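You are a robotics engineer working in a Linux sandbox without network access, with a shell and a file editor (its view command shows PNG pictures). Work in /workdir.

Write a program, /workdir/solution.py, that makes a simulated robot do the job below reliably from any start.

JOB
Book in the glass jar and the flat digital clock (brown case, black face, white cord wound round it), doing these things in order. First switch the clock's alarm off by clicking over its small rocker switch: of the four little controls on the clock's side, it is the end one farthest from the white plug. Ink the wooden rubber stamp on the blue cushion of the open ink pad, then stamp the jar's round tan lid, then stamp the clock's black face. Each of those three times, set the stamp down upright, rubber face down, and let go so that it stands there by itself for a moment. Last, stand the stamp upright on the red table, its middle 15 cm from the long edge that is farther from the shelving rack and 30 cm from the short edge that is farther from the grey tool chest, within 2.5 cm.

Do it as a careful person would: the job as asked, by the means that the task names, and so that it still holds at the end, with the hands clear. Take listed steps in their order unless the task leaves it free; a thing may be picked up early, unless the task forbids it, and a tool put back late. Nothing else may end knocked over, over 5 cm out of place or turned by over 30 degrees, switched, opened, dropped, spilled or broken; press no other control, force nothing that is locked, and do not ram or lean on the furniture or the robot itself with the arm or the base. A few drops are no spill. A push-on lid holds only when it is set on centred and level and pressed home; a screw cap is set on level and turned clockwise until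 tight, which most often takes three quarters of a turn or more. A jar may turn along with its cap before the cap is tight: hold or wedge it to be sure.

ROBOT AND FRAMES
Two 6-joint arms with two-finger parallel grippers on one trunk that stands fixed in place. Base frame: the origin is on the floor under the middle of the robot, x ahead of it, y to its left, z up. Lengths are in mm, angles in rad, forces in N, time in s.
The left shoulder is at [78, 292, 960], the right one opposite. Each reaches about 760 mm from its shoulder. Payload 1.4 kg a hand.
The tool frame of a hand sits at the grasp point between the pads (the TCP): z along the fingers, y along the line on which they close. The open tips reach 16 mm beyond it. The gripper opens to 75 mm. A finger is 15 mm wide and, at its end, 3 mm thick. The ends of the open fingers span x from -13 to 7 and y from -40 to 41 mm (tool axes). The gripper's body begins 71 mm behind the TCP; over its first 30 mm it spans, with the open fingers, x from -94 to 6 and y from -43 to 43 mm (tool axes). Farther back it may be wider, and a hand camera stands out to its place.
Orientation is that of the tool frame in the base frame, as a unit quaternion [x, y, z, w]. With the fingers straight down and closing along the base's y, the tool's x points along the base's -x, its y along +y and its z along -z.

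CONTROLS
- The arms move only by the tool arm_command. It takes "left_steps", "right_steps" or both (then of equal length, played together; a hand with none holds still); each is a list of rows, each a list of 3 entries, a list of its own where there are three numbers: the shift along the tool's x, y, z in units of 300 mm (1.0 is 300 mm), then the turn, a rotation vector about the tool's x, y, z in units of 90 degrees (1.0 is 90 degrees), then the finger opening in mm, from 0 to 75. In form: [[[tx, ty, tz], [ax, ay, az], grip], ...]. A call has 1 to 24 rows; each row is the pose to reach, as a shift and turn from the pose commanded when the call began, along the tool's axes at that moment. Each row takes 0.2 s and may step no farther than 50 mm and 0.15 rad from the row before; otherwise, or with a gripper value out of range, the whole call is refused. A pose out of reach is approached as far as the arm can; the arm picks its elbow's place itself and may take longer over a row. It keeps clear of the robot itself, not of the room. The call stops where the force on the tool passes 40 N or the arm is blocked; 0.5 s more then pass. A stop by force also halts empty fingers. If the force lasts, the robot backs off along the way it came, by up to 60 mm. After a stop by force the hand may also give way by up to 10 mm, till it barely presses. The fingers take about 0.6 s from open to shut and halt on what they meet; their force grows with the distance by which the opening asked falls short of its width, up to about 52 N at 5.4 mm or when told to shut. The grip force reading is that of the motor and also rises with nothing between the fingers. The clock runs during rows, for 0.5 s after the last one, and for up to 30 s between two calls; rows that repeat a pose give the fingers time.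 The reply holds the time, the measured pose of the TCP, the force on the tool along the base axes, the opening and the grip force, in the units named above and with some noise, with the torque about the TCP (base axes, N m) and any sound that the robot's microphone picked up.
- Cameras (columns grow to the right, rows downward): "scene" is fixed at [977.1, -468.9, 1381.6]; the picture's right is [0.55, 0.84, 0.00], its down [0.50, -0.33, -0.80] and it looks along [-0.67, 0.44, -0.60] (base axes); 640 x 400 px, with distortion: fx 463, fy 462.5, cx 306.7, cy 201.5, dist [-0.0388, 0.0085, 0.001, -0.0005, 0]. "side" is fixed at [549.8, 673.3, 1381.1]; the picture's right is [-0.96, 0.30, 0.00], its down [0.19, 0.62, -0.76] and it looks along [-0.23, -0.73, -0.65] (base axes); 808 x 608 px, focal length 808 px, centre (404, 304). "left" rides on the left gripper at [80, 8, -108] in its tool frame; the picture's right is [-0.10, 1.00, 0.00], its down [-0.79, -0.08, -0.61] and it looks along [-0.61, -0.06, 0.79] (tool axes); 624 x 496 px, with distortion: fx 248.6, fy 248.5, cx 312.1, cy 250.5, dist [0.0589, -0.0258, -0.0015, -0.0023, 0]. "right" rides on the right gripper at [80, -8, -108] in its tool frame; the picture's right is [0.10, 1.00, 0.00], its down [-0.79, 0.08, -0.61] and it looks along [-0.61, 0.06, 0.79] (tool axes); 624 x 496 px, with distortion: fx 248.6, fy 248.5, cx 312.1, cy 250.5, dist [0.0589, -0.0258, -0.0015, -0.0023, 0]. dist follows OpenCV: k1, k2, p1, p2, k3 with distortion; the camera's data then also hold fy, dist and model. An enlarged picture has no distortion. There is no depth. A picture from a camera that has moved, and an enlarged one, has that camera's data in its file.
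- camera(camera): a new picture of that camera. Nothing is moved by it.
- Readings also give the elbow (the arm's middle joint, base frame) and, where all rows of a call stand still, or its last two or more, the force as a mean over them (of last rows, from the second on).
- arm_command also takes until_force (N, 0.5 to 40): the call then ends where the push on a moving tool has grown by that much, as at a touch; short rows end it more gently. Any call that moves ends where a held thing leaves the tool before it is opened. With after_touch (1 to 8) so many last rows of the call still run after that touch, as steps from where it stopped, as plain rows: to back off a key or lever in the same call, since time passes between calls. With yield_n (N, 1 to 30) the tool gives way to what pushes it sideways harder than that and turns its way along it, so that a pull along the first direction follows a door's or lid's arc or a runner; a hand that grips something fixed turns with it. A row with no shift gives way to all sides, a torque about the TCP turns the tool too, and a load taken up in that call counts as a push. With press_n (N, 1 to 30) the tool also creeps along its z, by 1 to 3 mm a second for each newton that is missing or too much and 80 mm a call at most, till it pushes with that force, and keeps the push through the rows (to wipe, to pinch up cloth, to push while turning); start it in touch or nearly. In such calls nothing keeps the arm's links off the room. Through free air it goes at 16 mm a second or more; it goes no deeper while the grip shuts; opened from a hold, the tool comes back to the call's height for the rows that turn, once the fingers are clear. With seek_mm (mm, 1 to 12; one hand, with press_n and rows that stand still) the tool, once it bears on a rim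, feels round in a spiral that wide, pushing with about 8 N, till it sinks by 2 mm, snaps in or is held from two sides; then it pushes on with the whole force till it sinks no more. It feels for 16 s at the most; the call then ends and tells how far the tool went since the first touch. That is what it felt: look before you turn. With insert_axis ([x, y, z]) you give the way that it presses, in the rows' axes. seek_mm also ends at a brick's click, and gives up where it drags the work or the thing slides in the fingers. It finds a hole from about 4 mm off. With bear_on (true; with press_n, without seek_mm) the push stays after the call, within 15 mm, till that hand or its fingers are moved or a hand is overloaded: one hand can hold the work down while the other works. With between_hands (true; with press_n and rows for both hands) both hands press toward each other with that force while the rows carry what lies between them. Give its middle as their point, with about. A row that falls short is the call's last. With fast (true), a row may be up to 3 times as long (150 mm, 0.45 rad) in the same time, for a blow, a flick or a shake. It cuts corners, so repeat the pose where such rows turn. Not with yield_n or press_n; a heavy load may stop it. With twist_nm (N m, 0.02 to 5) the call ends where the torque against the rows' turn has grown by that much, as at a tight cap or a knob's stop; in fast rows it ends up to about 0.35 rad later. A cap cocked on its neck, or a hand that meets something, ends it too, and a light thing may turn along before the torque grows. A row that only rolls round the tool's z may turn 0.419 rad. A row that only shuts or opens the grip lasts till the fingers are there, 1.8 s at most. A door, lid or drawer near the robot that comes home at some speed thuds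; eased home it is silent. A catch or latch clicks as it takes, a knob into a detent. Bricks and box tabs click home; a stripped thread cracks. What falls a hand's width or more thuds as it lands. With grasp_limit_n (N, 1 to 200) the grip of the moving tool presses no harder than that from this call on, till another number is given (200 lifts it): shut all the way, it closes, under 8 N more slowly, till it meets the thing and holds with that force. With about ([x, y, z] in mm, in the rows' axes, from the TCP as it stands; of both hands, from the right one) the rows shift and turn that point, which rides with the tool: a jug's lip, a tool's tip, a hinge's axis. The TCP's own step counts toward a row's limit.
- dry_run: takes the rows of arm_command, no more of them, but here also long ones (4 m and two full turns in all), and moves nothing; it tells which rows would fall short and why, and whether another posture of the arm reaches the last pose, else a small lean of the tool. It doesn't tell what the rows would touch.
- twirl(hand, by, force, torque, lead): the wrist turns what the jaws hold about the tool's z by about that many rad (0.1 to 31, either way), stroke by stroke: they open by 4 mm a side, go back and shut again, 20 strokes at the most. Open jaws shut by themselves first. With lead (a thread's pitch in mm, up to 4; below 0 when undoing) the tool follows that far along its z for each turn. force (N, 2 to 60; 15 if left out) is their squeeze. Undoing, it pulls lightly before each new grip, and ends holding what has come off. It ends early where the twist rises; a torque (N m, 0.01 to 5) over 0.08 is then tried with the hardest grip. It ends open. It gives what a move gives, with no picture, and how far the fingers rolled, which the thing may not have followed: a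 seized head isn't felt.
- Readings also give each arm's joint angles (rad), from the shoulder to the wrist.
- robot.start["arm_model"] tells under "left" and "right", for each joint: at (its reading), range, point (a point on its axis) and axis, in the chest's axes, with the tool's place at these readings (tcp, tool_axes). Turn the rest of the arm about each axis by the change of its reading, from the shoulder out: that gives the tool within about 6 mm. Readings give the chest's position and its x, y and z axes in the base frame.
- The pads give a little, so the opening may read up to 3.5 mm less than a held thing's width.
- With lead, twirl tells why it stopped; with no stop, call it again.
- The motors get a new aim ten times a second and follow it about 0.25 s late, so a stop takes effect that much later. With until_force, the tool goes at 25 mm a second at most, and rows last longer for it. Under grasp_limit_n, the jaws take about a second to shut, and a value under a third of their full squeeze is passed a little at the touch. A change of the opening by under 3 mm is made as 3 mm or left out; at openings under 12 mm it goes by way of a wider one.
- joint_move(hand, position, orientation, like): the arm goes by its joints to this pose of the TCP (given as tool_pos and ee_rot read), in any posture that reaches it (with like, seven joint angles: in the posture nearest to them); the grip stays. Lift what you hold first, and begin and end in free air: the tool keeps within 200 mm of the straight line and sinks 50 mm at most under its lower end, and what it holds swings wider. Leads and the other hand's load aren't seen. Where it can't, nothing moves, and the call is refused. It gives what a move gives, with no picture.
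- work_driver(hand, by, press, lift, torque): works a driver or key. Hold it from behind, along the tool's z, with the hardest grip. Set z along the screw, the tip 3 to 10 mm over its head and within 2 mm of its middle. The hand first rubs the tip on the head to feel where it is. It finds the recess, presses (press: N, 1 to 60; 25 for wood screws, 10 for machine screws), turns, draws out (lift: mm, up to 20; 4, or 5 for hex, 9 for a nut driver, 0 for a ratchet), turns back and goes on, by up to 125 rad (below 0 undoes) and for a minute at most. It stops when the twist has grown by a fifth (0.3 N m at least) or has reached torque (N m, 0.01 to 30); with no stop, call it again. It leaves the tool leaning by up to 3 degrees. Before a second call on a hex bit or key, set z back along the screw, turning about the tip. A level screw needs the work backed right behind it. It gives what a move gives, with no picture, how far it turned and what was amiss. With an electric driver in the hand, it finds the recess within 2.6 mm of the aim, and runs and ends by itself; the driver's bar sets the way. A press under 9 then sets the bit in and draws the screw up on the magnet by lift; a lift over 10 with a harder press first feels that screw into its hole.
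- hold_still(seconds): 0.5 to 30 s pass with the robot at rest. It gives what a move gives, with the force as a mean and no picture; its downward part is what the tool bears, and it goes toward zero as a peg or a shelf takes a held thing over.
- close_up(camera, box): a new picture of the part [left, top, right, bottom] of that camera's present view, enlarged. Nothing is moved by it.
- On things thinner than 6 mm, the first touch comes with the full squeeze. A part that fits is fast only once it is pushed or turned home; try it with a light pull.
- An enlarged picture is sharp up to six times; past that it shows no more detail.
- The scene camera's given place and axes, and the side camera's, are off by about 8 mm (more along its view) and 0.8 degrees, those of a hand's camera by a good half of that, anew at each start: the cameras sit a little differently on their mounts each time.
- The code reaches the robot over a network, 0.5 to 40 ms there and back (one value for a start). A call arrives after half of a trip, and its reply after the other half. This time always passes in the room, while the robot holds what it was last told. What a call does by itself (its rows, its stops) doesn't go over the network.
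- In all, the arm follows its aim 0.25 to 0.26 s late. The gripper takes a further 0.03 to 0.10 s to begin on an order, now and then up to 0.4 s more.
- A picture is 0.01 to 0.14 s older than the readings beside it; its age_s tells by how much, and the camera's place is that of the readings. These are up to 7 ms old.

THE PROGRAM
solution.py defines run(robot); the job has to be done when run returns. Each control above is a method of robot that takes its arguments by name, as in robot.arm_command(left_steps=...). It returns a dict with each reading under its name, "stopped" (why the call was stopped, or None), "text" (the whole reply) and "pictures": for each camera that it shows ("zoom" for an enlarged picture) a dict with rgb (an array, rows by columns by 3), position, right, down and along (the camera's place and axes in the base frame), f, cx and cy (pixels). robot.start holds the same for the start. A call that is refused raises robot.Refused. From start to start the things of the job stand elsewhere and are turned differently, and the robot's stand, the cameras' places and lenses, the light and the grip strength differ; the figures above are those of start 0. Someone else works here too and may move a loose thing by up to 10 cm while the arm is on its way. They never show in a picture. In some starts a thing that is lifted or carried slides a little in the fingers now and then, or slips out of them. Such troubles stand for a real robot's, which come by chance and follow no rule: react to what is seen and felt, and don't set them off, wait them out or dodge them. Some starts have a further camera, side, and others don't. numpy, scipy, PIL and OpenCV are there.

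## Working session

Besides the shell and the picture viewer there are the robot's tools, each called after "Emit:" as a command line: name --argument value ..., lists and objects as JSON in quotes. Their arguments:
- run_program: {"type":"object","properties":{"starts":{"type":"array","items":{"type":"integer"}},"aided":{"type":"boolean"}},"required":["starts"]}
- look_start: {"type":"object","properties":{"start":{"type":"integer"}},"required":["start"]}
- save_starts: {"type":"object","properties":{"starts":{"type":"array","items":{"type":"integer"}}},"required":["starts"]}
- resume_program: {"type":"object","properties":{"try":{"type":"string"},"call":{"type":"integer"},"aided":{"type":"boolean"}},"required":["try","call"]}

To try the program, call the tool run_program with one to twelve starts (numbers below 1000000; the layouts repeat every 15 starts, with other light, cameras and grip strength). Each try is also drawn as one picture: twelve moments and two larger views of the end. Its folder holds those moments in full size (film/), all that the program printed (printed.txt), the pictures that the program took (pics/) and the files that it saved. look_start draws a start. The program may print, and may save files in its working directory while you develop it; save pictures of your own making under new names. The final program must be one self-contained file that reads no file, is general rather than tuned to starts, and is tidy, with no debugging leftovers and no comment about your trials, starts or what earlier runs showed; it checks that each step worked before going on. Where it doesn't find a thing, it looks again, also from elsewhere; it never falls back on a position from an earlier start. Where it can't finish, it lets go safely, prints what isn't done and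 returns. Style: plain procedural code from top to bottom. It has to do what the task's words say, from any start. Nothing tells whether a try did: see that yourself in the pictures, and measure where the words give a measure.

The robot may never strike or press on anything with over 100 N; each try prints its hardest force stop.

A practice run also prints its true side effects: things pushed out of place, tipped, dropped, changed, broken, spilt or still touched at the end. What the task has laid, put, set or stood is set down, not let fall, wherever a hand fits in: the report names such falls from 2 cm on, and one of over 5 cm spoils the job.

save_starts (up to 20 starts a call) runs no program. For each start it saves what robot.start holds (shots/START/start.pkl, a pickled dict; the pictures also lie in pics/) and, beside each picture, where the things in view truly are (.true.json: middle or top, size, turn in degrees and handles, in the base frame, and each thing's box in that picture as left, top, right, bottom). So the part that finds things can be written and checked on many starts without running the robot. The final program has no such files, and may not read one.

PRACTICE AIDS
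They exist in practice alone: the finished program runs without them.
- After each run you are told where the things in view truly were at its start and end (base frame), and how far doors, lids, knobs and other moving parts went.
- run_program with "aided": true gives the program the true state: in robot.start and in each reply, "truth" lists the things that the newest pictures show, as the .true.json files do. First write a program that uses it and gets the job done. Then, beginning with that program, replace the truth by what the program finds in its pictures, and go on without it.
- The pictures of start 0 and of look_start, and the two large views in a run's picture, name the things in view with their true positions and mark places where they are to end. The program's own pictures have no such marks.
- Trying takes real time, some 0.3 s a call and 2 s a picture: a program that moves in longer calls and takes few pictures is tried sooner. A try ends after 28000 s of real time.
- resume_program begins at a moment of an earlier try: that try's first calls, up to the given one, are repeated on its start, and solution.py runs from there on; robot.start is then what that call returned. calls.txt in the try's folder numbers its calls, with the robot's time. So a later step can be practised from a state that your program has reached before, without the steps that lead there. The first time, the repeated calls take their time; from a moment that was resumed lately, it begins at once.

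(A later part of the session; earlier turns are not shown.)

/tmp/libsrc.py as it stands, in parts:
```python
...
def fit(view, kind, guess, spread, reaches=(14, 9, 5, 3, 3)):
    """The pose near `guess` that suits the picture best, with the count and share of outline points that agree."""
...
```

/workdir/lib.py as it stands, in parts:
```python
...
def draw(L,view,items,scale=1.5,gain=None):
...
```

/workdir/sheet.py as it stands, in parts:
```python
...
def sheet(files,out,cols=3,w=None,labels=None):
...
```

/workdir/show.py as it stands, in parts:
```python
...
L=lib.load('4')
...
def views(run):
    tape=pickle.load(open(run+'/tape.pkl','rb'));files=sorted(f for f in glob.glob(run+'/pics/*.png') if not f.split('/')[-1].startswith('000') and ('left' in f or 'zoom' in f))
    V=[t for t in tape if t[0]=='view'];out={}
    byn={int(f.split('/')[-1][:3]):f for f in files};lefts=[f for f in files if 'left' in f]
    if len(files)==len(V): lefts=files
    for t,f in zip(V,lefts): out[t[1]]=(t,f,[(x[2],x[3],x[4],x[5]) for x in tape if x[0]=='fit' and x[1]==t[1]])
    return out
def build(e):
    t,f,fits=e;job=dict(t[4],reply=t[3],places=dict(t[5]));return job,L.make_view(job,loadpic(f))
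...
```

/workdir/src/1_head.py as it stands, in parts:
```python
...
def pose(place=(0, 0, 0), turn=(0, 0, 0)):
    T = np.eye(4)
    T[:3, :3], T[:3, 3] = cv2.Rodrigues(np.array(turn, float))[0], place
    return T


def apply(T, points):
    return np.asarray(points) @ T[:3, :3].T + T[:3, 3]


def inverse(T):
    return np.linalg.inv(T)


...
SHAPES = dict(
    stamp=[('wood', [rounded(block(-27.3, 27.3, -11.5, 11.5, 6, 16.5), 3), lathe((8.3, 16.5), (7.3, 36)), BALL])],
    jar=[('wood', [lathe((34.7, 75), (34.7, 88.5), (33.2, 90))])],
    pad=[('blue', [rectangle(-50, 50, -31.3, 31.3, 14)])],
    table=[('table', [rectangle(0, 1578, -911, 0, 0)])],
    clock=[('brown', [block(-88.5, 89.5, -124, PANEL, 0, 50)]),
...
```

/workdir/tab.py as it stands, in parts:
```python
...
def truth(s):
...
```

View /workdir/start0/pics/000_scene.png

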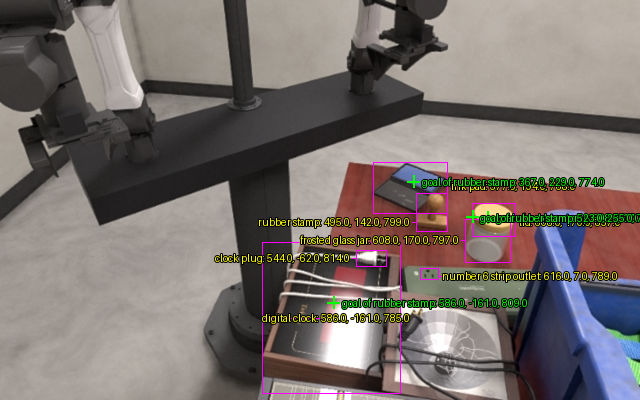

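View /workdir/start0/pics/000_side.png

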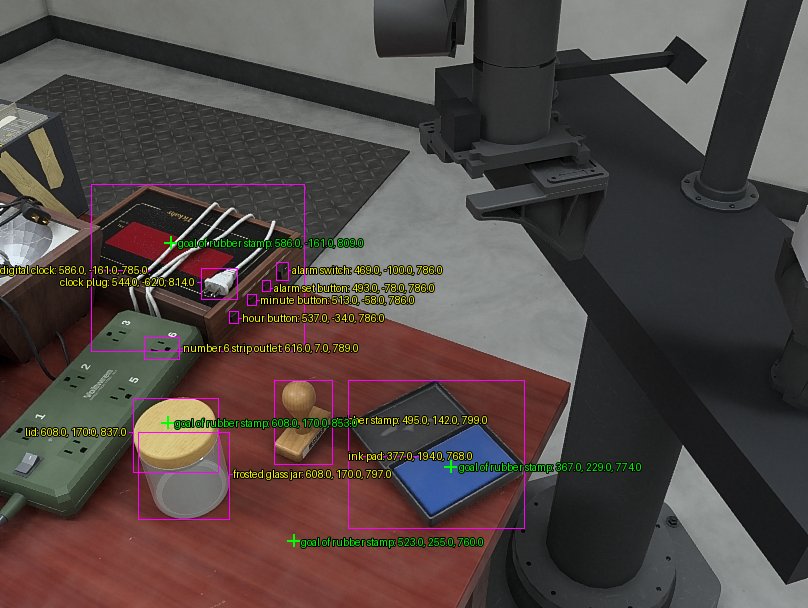

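```bash
cd /workdir; cat lib.py show.py sheet.py tab.py; ls runs/009_start0 runs/009_start0/pics | head -80; cat runs/009_start0/log.txt | cut -c1-260 | tail -60
```

```text
"""dev helper: load src/*.py into a namespace"""
import glob,types,sys
def load(upto='9'):
    m=types.ModuleType('lib');m.__dict__['__name__']='lib'
    src=''.join(open(f).read() for f in sorted(glob.glob('/workdir/src/*.py')) if f.split('/')[-1][0]<=upto)
    open('/tmp/libsrc.py','w').write(src)
    exec(compile(src,'/tmp/libsrc.py','exec'),m.__dict__)
    return m
import cv2,numpy as np
def draw(L,view,items,scale=1.5,gain=None):
    im=view['image'][...,::-1]
    im=np.clip((im*(gain or 1))**0.8*255,0,255).astype(np.uint8)
    im=cv2.resize(im,None,fx=scale,fy=scale,interpolation=cv2.INTER_CUBIC)
    for c in cv2.findContours(view['hidden'],cv2.RETR_LIST,cv2.CHAIN_APPROX_NONE)[0]: cv2.polylines(im,[np.int32(c*scale)],True,(120,60,120))
    for kind,T in items:
        m,_=L.match_outline(view,kind,T,3);r=L.edge_misfit(view,m,T) if len(m) else []
        for col,parts in L.SHAPES[kind]:
            P,N=L.outline(view,T,parts)
            if len(P):
                for a in np.clip(L.project(view,L.apply(T,P)),-99,9999): cv2.circle(im,(int((a[0]+.5)*scale),int((a[1]+.5)*scale)),0,(0,200,255),-1)
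        for a,e in zip(m,r):
            if abs(e)<1.5: cv2.circle(im,(int((a[5]+.5)*scale),int((a[6]+.5)*scale)),1 if scale>1.9 else 0,(0,255,0),-1)
    return im
"""python3 show.py RUN n1 n2 ... [crop=x0,y0,x1,y1] [s=scale] [c=cols] : overlays of logged fits"""
import lib,sys,pickle,json,glob,cv2,numpy as np
from sheet import sheet
L=lib.load('4')
def loadpic(f):
    p=json.load(open(f.replace('.png','.json')));p['rgb']=cv2.imread(f)[...,::-1].copy();return p
def views(run):
    tape=pickle.load(open(run+'/tape.pkl','rb'));files=sorted(f for f in glob.glob(run+'/pics/*.png') if not f.split('/')[-1].startswith('000') and ('left' in f or 'zoom' in f))
    V=[t for t in tape if t[0]=='view'];out={}
    byn={int(f.split('/')[-1][:3]):f for f in files};lefts=[f for f in files if 'left' in f]
    if len(files)==len(V): lefts=files
    for t,f in zip(V,lefts): out[t[1]]=(t,f,[(x[2],x[3],x[4],x[5]) for x in tape if x[0]=='fit' and x[1]==t[1]])
    return out
def build(e):
    t,f,fits=e;job=dict(t[4],reply=t[3],places=dict(t[5]));return job,L.make_view(job,loadpic(f))
if __name__=='__main__':
    run=glob.glob('runs/'+sys.argv[1]+'*')[0];o=dict(a.split('=') for a in sys.argv[2:] if '=' in a);V=views(run);ims=[];lab=[];s=float(o.get('s',1))
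    for n in [int(a) for a in sys.argv[2:] if '=' not in a]:
        job,v=build(V[n]);im=lib.draw(L,v,[(k,T) for k,T,c,sh in V[n][2]] if 'raw' not in o else [],s)
        if 'crop' in o: x0,y0,x1,y1=[int(int(a)*s) for a in o['crop'].split(',')];im=im[y0:y1,x0:x1]
        ims.append(im);lab.append('%d '%n+' '.join('%s %d %.2f'%(k,c,sh) for k,T,c,sh in V[n][2]))
    sheet(ims,'v/a.png',int(o.get('c',3)),None,lab)
import sys,cv2,numpy as np
def sheet(files,out,cols=3,w=None,labels=None):
    ims=[cv2.imread(f) if isinstance(f,str) else f for f in files]
    if w: ims=[cv2.resize(i,(w,int(i.shape[0]*w/i.shape[1])),interpolation=cv2.INTER_AREA if w<i.shape[1] else cv2.INTER_CUBIC) for i in ims]
    H=max(i.shape[0] for i in ims);W=max(i.shape[1] for i in ims)
    rows=(len(ims)+cols-1)//cols
    S=np.zeros((rows*H,cols*W,3),np.uint8)
    for k,i in enumerate(ims):
        r,c=divmod(k,cols);S[r*H:r*H+i.shape[0],c*W:c*W+i.shape[1]]=i
        if labels: cv2.putText(S,str(labels[k]),(c*W+4,r*H+16),0,0.5,(0,255,255),1)
    cv2.imwrite(out,S)
if __name__=='__main__':
    sheet(sys.argv[4:],sys.argv[1],int(sys.argv[2]),int(sys.argv[3]) or None,[f.split('/')[-3][-10:]+'/'+f.split('/')[-1] for f in sys.argv[4:]])
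import json,glob,pickle,sys
import numpy as np
def truth(s):
    T={}
    for f in glob.glob(f'shots/{s}/pics/*.true.json'):
        for t in json.load(open(f))['things']:
            n=t['name']+('_top' if 'top' in t and t['name']=='ink pad' else '')
            T[n]=t
    if s>=15:
        for k,v in truth(s%15).items(): T.setdefault(k,v)
    return T
if __name__=='__main__':
  for s in range(20):
    T=truth(s)
    st=pickle.load(open(f'shots/{s}/start.pkl','rb'))
    print('==',s,list(st['pictures']),st['left_tool_pos'],st['right_tool_pos'], st['pictures']['scene']['position'], st['pictures']['side']['position'])
    for n,t in sorted(T.items()):
        if 'button' in n: continue
        print('   ',n,t.get('centre',t.get('top')),t.get('size',''),t.get('yaw',''),t.get('handles',''),t.get('now',''))
runs/009_start0:
calls.txt
film
film.png
log.txt
pics
printed.txt
solution.py
tape.pkl

runs/009_start0/pics:
000_left.json
000_left.png
000_right.json
000_right.png
000_scene.json
000_scene.png
000_side.json
000_side.png
002_left.json
002_left.png
004_left.json
004_left.png
008_left.json
008_left.png
009_left.json
009_left.png
010_zoom.json
010_zoom.png
015_left.json
015_left.png
019_left.json
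019_left.png
021_left.json
021_left.png
025_left.json
025_left.png
027_left.json
027_left.png
029_left.json
029_left.png
031_left.json
031_left.png
033_left.json
033_left.png
036_left.json
036_left.png
038_left.json
038_left.png
040_left.json
040_left.png
042_left.json
042_left.png
044_left.json
044_left.png
046_left.json
046_left.png
051_left.json
051_left.png
052_left.json
052_left.png
053_zoom.json
053_zoom.png
  move 1 (448.1 -88.0 797.4 yaw -21.5 lean 50.0) err [-0.2  2.  -2. ] [0.  0.2 0. ] F [-4.1  5.   1.4] w 0.0 t 16.9 # 15
  move 1 (448.1 -88.0 797.4 yaw -21.5 lean 50.0) err [ 1.1 -0.5  0.5] [-0.   0.2 -0.1] F [-5.5  6.3  2.2] w 0.0 t 17.6 # 16
  look 7 # 17
   fit clock 1 (585.1 -162.5 764.7 yaw 46.6 lean 1.3) 200 0.84
  move 1 (450.5 -89.4 796.9 yaw -21.4 lean 50.0) err [ 0.5 -0.7  0. ] [ 0.   0.2 -0.1] F [-4.   4.8  1.4] w 0.0 t 18.4 # 18
  look 8 # 19
   fit clock 1 (584.8 -162.6 765.0 yaw 46.5 lean 1.3) 206 0.87
  move 1 (453.3 -90.4 797.2 yaw -21.5 lean 50.0) err [-1.2  0.7 -1.8] [ 0.  -0.   0.2] F [-4.   4.8  2.4] w 0.0 t 19.3 # 20
  move 1 (453.3 -90.4 797.2 yaw -21.5 lean 50.0) err [-0.5  0.  -0.5] [0.2 0.1 0.1] F [-4.4  4.1  0.9] w 0.0 t 20.0 # 21
  look 9 # 22
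   fit clock 1 (585.0 -162.5 765.3 yaw 46.4 lean 1.4) 203 0.85
  tip 0 [-1.6  2.2 -0.8] [-0.1  6.   0.9] [-1.   2.3 -0.2] [-0.3  0.1 -0.1] [(12.0, [470.0, -101.0, 786.0])]
  move 1 (457.3 -91.3 801.2 yaw -20.8 lean 50.9) err [-4.1  1.1 -4.3] [ 0.5  0.9 -0.3] F [-3.1  2.6  0.9] w 0.0 t 20.9 # 23
  look 10 # 24
   fit clock 1 (585.0 -162.3 765.5 yaw 46.3 lean 1.3) 195 0.82
  tip 1 [-1.4  1.8 -0.9] [-0.3  4.   0.9] [-0.6  2.2 -0. ] [-0.4  0.2 -0.2] [(11.8, [470.0, -101.0, 786.0])]
  move 1 (457.7 -91.1 801.4 yaw -20.6 lean 50.8) err [-4.   1.2 -4. ] [ 0.7  0.8 -0.4] F [-4.2  2.9  0.9] w 0.0 t 21.7 # 25
  look 11 # 26
   fit clock 1 (585.5 -161.9 765.5 yaw 46.3 lean 1.4) 201 0.84
  tip 2 [-1.3  1.8 -0.3] [-0.8  5.   0.9] [-0.   2.   0.5] [-0.5  0.2 -0.2] [(11.6, [470.0, -101.0, 786.0])]
  move 1 (458.2 -90.8 801.9 yaw -20.7 lean 50.8) err [-4.1  1.8 -4. ] [ 0.7  0.8 -0.2] F [-4.7  2.3  0.2] w 0.0 t 22.6 # 27
  look 12 # 28
   fit clock 1 (585.7 -161.6 766.1 yaw 46.4 lean 1.4) 199 0.83
  tip 3 [-0.7  2.1 -0.4] [-1.6  5.   0.2] [1.  2.4 1. ] [-0.7  0.2 -0.2] [(11.5, [470.0, -101.0, 786.0])]
  move 1 (458.5 -89.9 802.4 yaw -20.7 lean 50.8) err [-3.5  1.  -3.6] [ 0.8  0.9 -0.3] F [-2.  -1.  -0.6] w 0.0 t 23.5 # 29
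  look 13 # 30
   fit clock 1 (585.9 -161.7 766.3 yaw 46.2 lean 1.3) 197 0.81
  tip 4 [-0.4  1.7  0.2] [-2.1  0.8 -0.6] [1.7 1.8 1.8] [-1.1  0.4 -0.2] [(11.3, [471.0, -101.0, 786.0])]
  move 1 (459.4 -89.8 803.3 yaw -20.8 lean 50.6) err [-3.3  2.6 -4.2] [ 0.8  0.7 -0.1] F [-1.6 -1.7 -0.2] w 0.0 t 24.4 # 31
  look 14 # 32
   fit clock 1 (586.4 -162.0 766.7 yaw 46.2 lean 1.2) 190 0.78
  tip 5 [1.6 2.7 0.2] [-2.3 -0.  -0.2] [3.8 2.2 2.2] [-1.5  0.3 -0.2] [(11.2, [471.0, -101.0, 786.0])]
  move 1 (460.5 -88.1 803.6 yaw -20.7 lean 50.7) err [7.9 2.7 2.5] [-0.6 -1.4  1.1] F [-3.7  3.6 -0.2] w 0.0 t 25.2 # 33
  look 15 # 34
   fit clock 1 (585.1 -163.5 766.2 yaw 45.4 lean 0.9) 193 0.67
  tip 6 [12.  -5.3  8.2] [-0.   5.2 -0.2] [14.  -5.6  9.8] [-3.1 -2.2 -1.9] [(12.0, [472.0, -102.0, 786.0])]
  move 1 (472.6 -86.2 810.6 yaw -18.8 lean 53.1) err [ 0.   4.6 -3.5] [0.8 0.4 0.5] F [-5.2  5.1 -0.1] w 0.0 t 26.3 # 35
  look 16 # 36
   fit clock 1 (585.2 -164.2 766.2 yaw 45.5 lean 1.2) 221 0.75
  tip 7 [18.7 -4.9  9.3] [-0.   7.3 -0.1] [19.9 -5.9 10.8] [-3.9 -2.4 -2.2] [(12.0, [472.0, -102.0, 786.0])]
  move 1 (476.7 -82.5 811.5 yaw -18.3 lean 53.3) err [-1.9  1.9 -2.8] [0.5 0.3 0.1] F [-3.4  2.2 -1.5] w 0.0 t 27.1 # 37
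  look 17 # 38
   fit clock 1 (586.5 -164.8 767.1 yaw 45.8 lean 1.1) 223 0.75
  tip 8 [21.3 -4.3 10.1] [-0.8  4.  -1.5] [22.3 -6.8 12.6] [-4.1 -2.9 -2.2] [(12.0, [472.0, -102.0, 786.0])]
  move 1 (478.8 -81.4 813.1 yaw -17.8 lean 53.8) err [-0.5  1.4 -1.1] [0.6 0.  0.1] F [-5.5  5.  -1.3] w 0.0 t 28.0 # 39
  look 18 # 40
   fit clock 1 (589.6 -165.8 767.2 yaw 46.8 lean 1.2) 236 0.77
  tip 9 [25.  -3.3 13.5] [-0.1  7.4 -1.3] [25.3 -8.9 16. ] [-3.9 -3.5 -1.7] [(12.0, [474.0, -104.0, 786.0])]
  move 1 (482.2 -80.8 816.4 yaw -17.7 lean 54.5) err [ 0.9 -2.   0.7] [-0.4 -0.4 -0. ] F [-1.2  0.8 -0.4] w 0.0 t 28.8 # 41
  look 19 # 42
   fit clock 1 (592.8 -170.2 767.5 yaw 46.7 lean 1.4) 253 0.78
  tip 10 [27.  -3.5 18.7] [-0.2  1.4 -0.4] [ 26.6 -14.4  21.5] [-3.9 -4.9 -2.5] [(12.0, [477.0, -108.0, 786.0])]
  move 3 (445.0 -75.6 773.4 yaw -24.4 lean 46.3) err [ 20.3 -16.2  34.3] [-5.2 -4.1  0.4] F [0.9 0.5 2.7] w 0.0 t 30.1 # 43
  move 2 (434.9 -88.2 799.7 yaw -21.3 lean 50.0) err [ -2.8   5.5 -16.6] [ 1.7  1.  -0.3] F [ 2.9 -3.  -3.1] w 0.0 t 31.0 # 44
  move 6 (416.3 -80.9 859.7 yaw -21.3 lean 50.0) err [-0.7 -1.7 -1.1] [-0.4  0.1 -0.4] F [ 2.9 -3.  -2.3] w 0.0 t 32.8 # 45
  look 20 # 46
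   fit clock 1 (595.6 -171.8 765.1 yaw 48.1 lean 1.5) 200 0.52
  look 21 # 47
  look 22 # 48
  grip 75 74.3 0.1 at [415.3 -83.4 859.4] F [ 3.2 -3.4 -1.5]
```

```bash
cd /workdir; python3 sheet.py v/a.png 3 520 runs/008_start3/pics/010_zoom.png runs/008_start3/pics/034_zoom.png runs/009_start0/pics/010_zoom.png runs/009_start0/pics/025_left.png runs/009_start0/pics/033_left.png runs/009_start0/pics/000_right.png; python3 -c "
from tab import truth
import json
for k,v in truth(0).items(): print(k,v)
"; cat runs/009_start1/log.txt | grep -E "tip|!!" | cut -c1-200; cat runs/008_start3/log.txt | grep -E "tip|!!" | cut -c1-200
```

```text
alarm switch {'name': 'alarm switch', 'centre': [469.0, -100.0, 786.0], 'handles': [[464.0, -104.0, 786.0]], 'moves': 'turns', 'axis': [0.0, 0.0, 1.0], 'pivot': [470.0, -101.0, 786.0], 'now': 12.0, 'shut_open': [-12.0, 12.0], 'box': [136, 270, 151, 280]}
rubber stamp {'name': 'rubber stamp', 'centre': [495.0, 142.0, 799.0], 'size': [62.0, 32.0, 78.0], 'yaw': -135.0, 'tilt': 0, 'foot_top_z': [760.0, 838.0], 'handles': [[495.0, 142.0, 821.0]], 'box': [269, 251, 304, 295]}
ink pad_top {'name': 'ink pad', 'top': [367.0, 229.0, 774.0], 'size': [96.0, 58.0], 'yaw': -163.0}
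lid {'name': 'lid', 'centre': [608.0, 170.0, 837.0], 'size': [70.0, 70.0, 25.0], 'yaw': -135.0, 'tilt': 0, 'foot_top_z': [824.0, 850.0], 'box': [291, 316, 328, 349]}
digital clock {'name': 'digital clock', 'centre': [586.0, -161.0, 785.0], 'size': [178.0, 246.0, 50.0], 'yaw': -135.0, 'tilt': 0, 'foot_top_z': [760.0, 810.0], 'box': [63, 254, 187, 363]}
red table {'name': 'red table', 'top': [1115.0, 386.0, 760.0], 'size': [1578.0, 911.0], 'yaw': -135.0}
ink pad {'name': 'ink pad', 'centre': [377.0, 194.0, 768.0], 'size': [110.0, 144.0, 16.0], 'yaw': -163.0, 'tilt': 0, 'foot_top_z': [760.0, 776.0], 'box': [251, 152, 364, 245]}
frosted glass jar {'name': 'frosted glass jar', 'centre': [608.0, 170.0, 797.0], 'size': [70.0, 70.0, 74.0], 'yaw': -135.0, 'tilt': 0, 'foot_top_z': [760.0, 834.0], 'box': [291, 291, 327, 329]}
minute button {'name': 'minute button', 'centre': [513.0, -58.0, 786.0], 'handles': [[511.0, -57.0, 786.0]], 'moves': 'slides', 'axis': [0.7, -0.71, 0.0], 'now': -0.0, 'shut_open': [0.0, 2.0]}
hour button {'name': 'hour button', 'centre': [537.0, -34.0, 786.0], 'handles': [[535.0, -33.0, 786.0]], 'moves': 'slides', 'axis': [0.7, -0.71, 0.0], 'now': -0.0, 'shut_open': [0.0, 2.0]}
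alarm set button {'name': 'alarm set button', 'centre': [493.0, -78.0, 786.0], 'handles': [[491.0, -76.0, 786.0]], 'moves': 'slides', 'axis': [0.7, -0.71, 0.0], 'now': -0.0, 'shut_open': [0.0, 2.0], 'box': [158, 280, 167, 287]}
clock plug {'name': 'clock plug', 'centre': [544.0, -62.0, 814.0], 'size': [29.0, 16.0, 51.0], 'yaw': -42.0, 'tilt': 94, 'foot_top_z': [804.0, 824.0]}
number 6 strip outlet {'name': 'number 6 strip outlet', 'centre': [616.0, 7.0, 789.0], 'moves': 'slides', 'axis': [0.0, 0.0, -1.0], 'now': -0.0, 'shut_open': [0.0, 0.0]}
  tip 0 [-0.2  1.9 -0.5] [0.1 4.1 1.9] [-0.4  2.8 -0.4] [-0.3  0.1  0.1] [(12.0, [470.0, -101.0, 786.0])]
  tip 1 [0.4 0.2 0. ] [-0.4  2.2  0.7] [0.3 1.3 0.6] [-0.6 -0.1 -0.2] [(11.8, [470.0, -101.0, 786.0])]
  tip 2 [-0.1  0.3 -0. ] [-1.8  2.6  0.3] [0.3 1.1 0.7] [-0.1 -0.  -0.1] [(11.7, [470.0, -101.0, 786.0])]
  tip 3 [ 0.   0.8 -0.2] [-0.6  6.5  0.6] [0.7 1.  0.7] [-0.1  0.1  0.1] [(11.6, [470.0, -101.0, 786.0])]
  tip 4 [ 0.1  0.6 -0.1] [-0.5  0.1 -1.1] [1.  0.8 1.1] [ 0. -0.  0.] [(11.3, [470.0, -101.0, 786.0])]
  tip 5 [ 0.5  0.8 -0.1] [-3.   5.6 -1. ] [1.6 0.8 1. ] [-0.1 -0.1  0.1] [(11.2, [470.0, -101.0, 786.0])]
  tip 6 [1.1 0.9 0.2] [-3.   1.6 -1.9] [2.5 0.7 1.5] [-0.3 -0.2 -0. ] [(11.2, [471.0, -101.0, 786.0])]
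  tip 7 [10.4 -4.7  8. ] [-0.3  4.1 -2.5] [13.6 -7.8  9.6] [-0.8 -2.7 -0.9] [(12.0, [473.0, -101.0, 786.0])]
  tip 8 [18.1 -4.7  9.7] [-0.6  6.7 -1.2] [19.4 -8.  10.8] [-2.  -3.1 -1.2] [(12.0, [473.0, -102.0, 786.0])]
  tip 9 [21.3 -4.6 14. ] [-0.3  6.3 -1. ] [ 22.3 -10.9  14.8] [-2.6 -3.9 -1.3] [(12.0, [475.0, -104.0, 786.0])]
  tip [-1.5  5.3  0.1] [-1.1 11.7  2.1] [-1.1  5.2 -0.1]
  tip [-0.7  3.6 -3.2] [-0.7 12.4  2. ] [ 0.1  3.7 -3.8]
  tip [-0.5  3.5 -3.8] [-1.4  7.7  0.6] [-0.2  3.3 -3.2]
  tip [-0.1  3.5 -3.8] [-0.4  5.5 -1.2] [ 0.1  2.8 -2.6]
  tip [ 0.1  3.4 -4.1] [ 0.8  0.4 -0.2] [ 0.7  2.7 -2.9]
   !! ['heard: click'] None
  tip [-0.   1.4 -2.6] [-1.5 11.1  0.9] [ 0.8 -0.7 -0.1]
```

View /workdir/v/a.png

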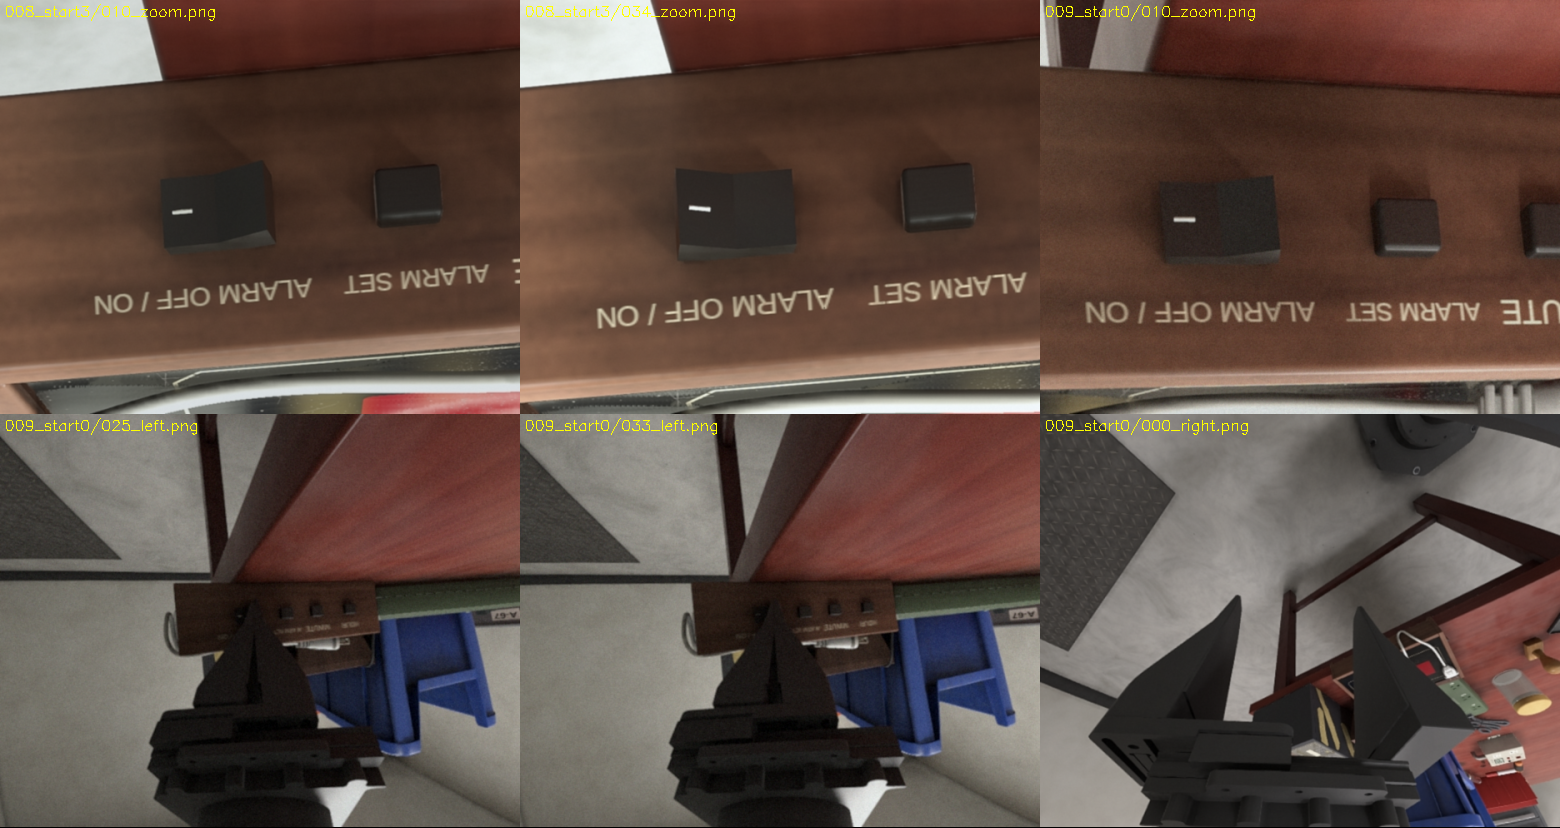

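```bash
cd /workdir; ls runs/007_start0/film; python3 sheet.py v/a.png 2 780 runs/007_start0/film/$(ls runs/007_start0/film | sed -n 3p) runs/007_start0/film/$(ls runs/007_start0/film | tail -1) shots/5/pics/000_scene.png shots/7/pics/000_side.png
```

```text
00_0s.png
01_14s.png
02_30s.png
03_43s.png
04_54s.png
05_65s.png
06_82s.png
07_95s.png
08_108s.png
09_120s.png
10_142s.png
11_153s.png
```

View /workdir/v/a.png

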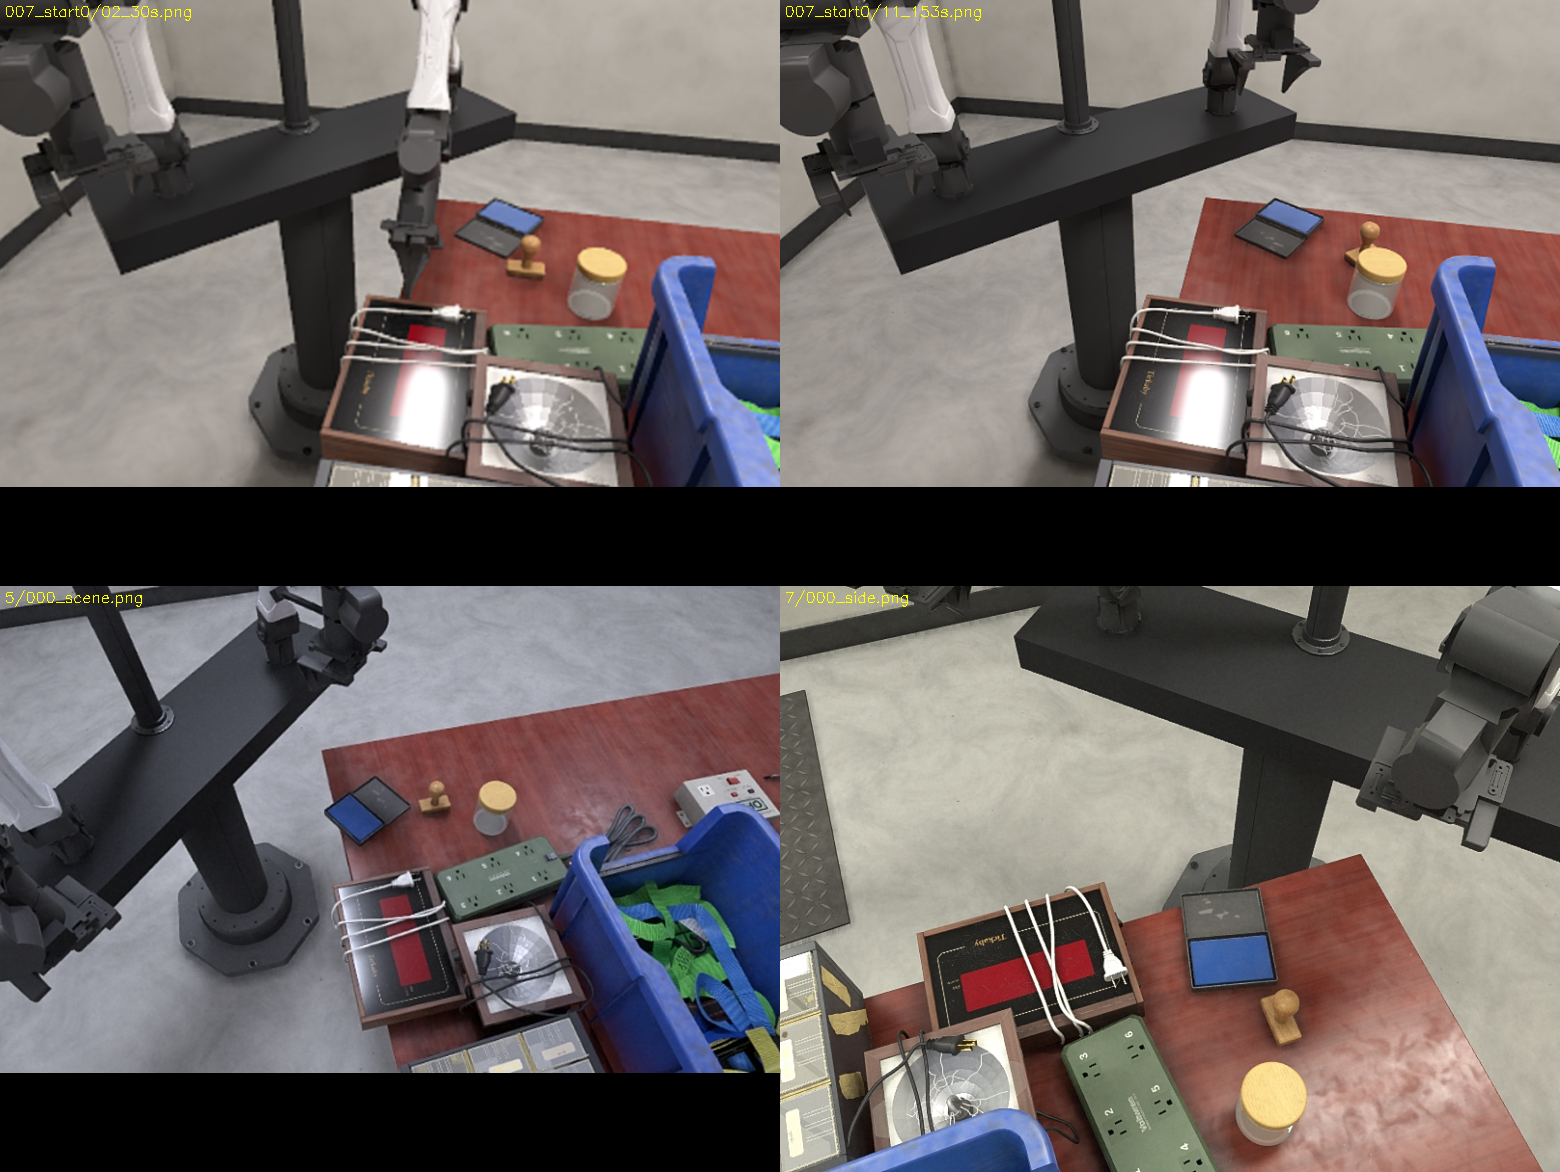

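```bash
cd /workdir; cat > rk.py <<'EOF'
import sys,glob,numpy as np,cv2
from show import *
from scipy.optimize import least_squares
def halves(p,side):
    w,h,c,e=p[:4]
    out=[]
    for s in (1,-1):
        P=np.array([[x*s,y,z] for x,y in ((0,c),(w,e),(w,-5),(0,-5)) for z in(-h,h)],float)
        P=L.apply(L.pose(turn=L.UP*np.radians(12)*side),P)
        # cut at the panel
        for i in (4,5,6,7):
            a=P[{4:2,5:3,6:0,7:1}[i]];P[i]=a+(P[i]-a)*a[1]/(a[1]-P[i][1])
        out.append(P)
    return out
data=[]
for run in ['008_start0','008_start1','008_start3','009_start0','009_start1']:
    V=views('runs/'+run)
    for n,e in V.items():
        if 'zoom' in e[1]:
            job,v=build(e);side=-1 if (run=='008_start3' and n>10) else 1
            data.append((v,job['places']['clock']@L.pose((-39.6,122,26)),side,run,n))
p=np.array([9.5,6,3.6,5.3])
Ts=[d[1] for d in data]
def score(p,report=False):
    tot=0
    L.SHAPES['a']=[('not brown',halves(p,1))];L.SHAPES['b']=[('not brown',halves(p,-1))]
    for k,(v,T,side,run,n) in enumerate(data):
        f=L.fit(v,'a' if side>0 else 'b',Ts[k],[2,2,2,.01,.01,.02],(24,14,7,4,3));tot+=f['share']
        if report:
            g=L.fit(v,'b' if side>0 else 'a',Ts[k],[2,2,2,.01,.01,.02],(24,14,7,4,3))
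            print(run,n,side,f['count'],round(f['share'],2),g['count'],round(g['share'],2),np.round((L.inverse(T)@f['pose'])[:3,3],1),np.round(L.apply(L.inverse(T),v['camera'][:3,3])))
            ims.append(L.draw(L,v,[('a' if side>0 else 'b',f['pose'])],1) if 0 else lib.draw(L,v,[('a' if side>0 else 'b',f['pose'])],1)[100:400,100:500])
    return tot/len(data)
ims=[]
best=score(p)
for step in (.6,.3,.15):
    for it in range(2):
        for i in range(4):
            for s in (1,-1):
                q=p.copy();q[i]+=s*step;sc=score(q)
                if sc>best: best,p=sc,q
    print(p,best)
score(p,True);sheet(ims,'v/a.png',4)
print([np.round(h[::2,:2],1).tolist() for h in halves(p,1)])
EOF
time python3 rk.py
```

```text
[8.9 6.  3.  4.7] 0.7446214988265641
[8.9 6.  3.  4.7] 0.7446214988265641
[8.9  6.   3.15 4.7 ] 0.7472632849651288
008_start0 5 1 121 0.79 28 0.18 [-4.2  5.7  6. ] [ 19. 209.  81.]
008_start0 21 1 117 0.75 98 0.63 [ 1.2  3.8 -0.7] [ 21. 203.  75.]
008_start1 5 1 117 0.75 99 0.63 [1.  3.  1.2] [ 20. 205.  86.]
008_start1 21 1 120 0.75 104 0.49 [0.9 2.6 2.6] [ 21. 199.  82.]
008_start3 5 1 117 0.76 99 0.66 [ 0.7  3.5 -0.6] [ 10. 210.  87.]
008_start3 16 -1 153 0.9 102 0.63 [ 0.1  1.1 -1. ] [ 13. 193.  82.]
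009_start0 5 1 37 0.17 34 0.22 [-0.9  0.7  1.5] [-55. 200.  76.]
009_start0 22 1 161 0.73 100 0.66 [-0.3  9.4  2.4] [-50. 202.  75.]
009_start1 5 1 152 0.93 104 0.69 [ 0.7  2.3 -0. ] [-56. 197.  79.]
009_start1 21 1 156 0.94 104 0.66 [-2.1  4.9  0.6] [-61. 189.  75.]
[[[-0.7, 3.1], [7.7, 6.4], [9.1, 0.0], [0.0, 0.0]], [[-0.7, 3.1], [-9.7, 2.7], [-9.1, 0.0], [0.0, 0.0]]]
real	0m9.869s
user	0m9.533s
sys	0m0.262s
```

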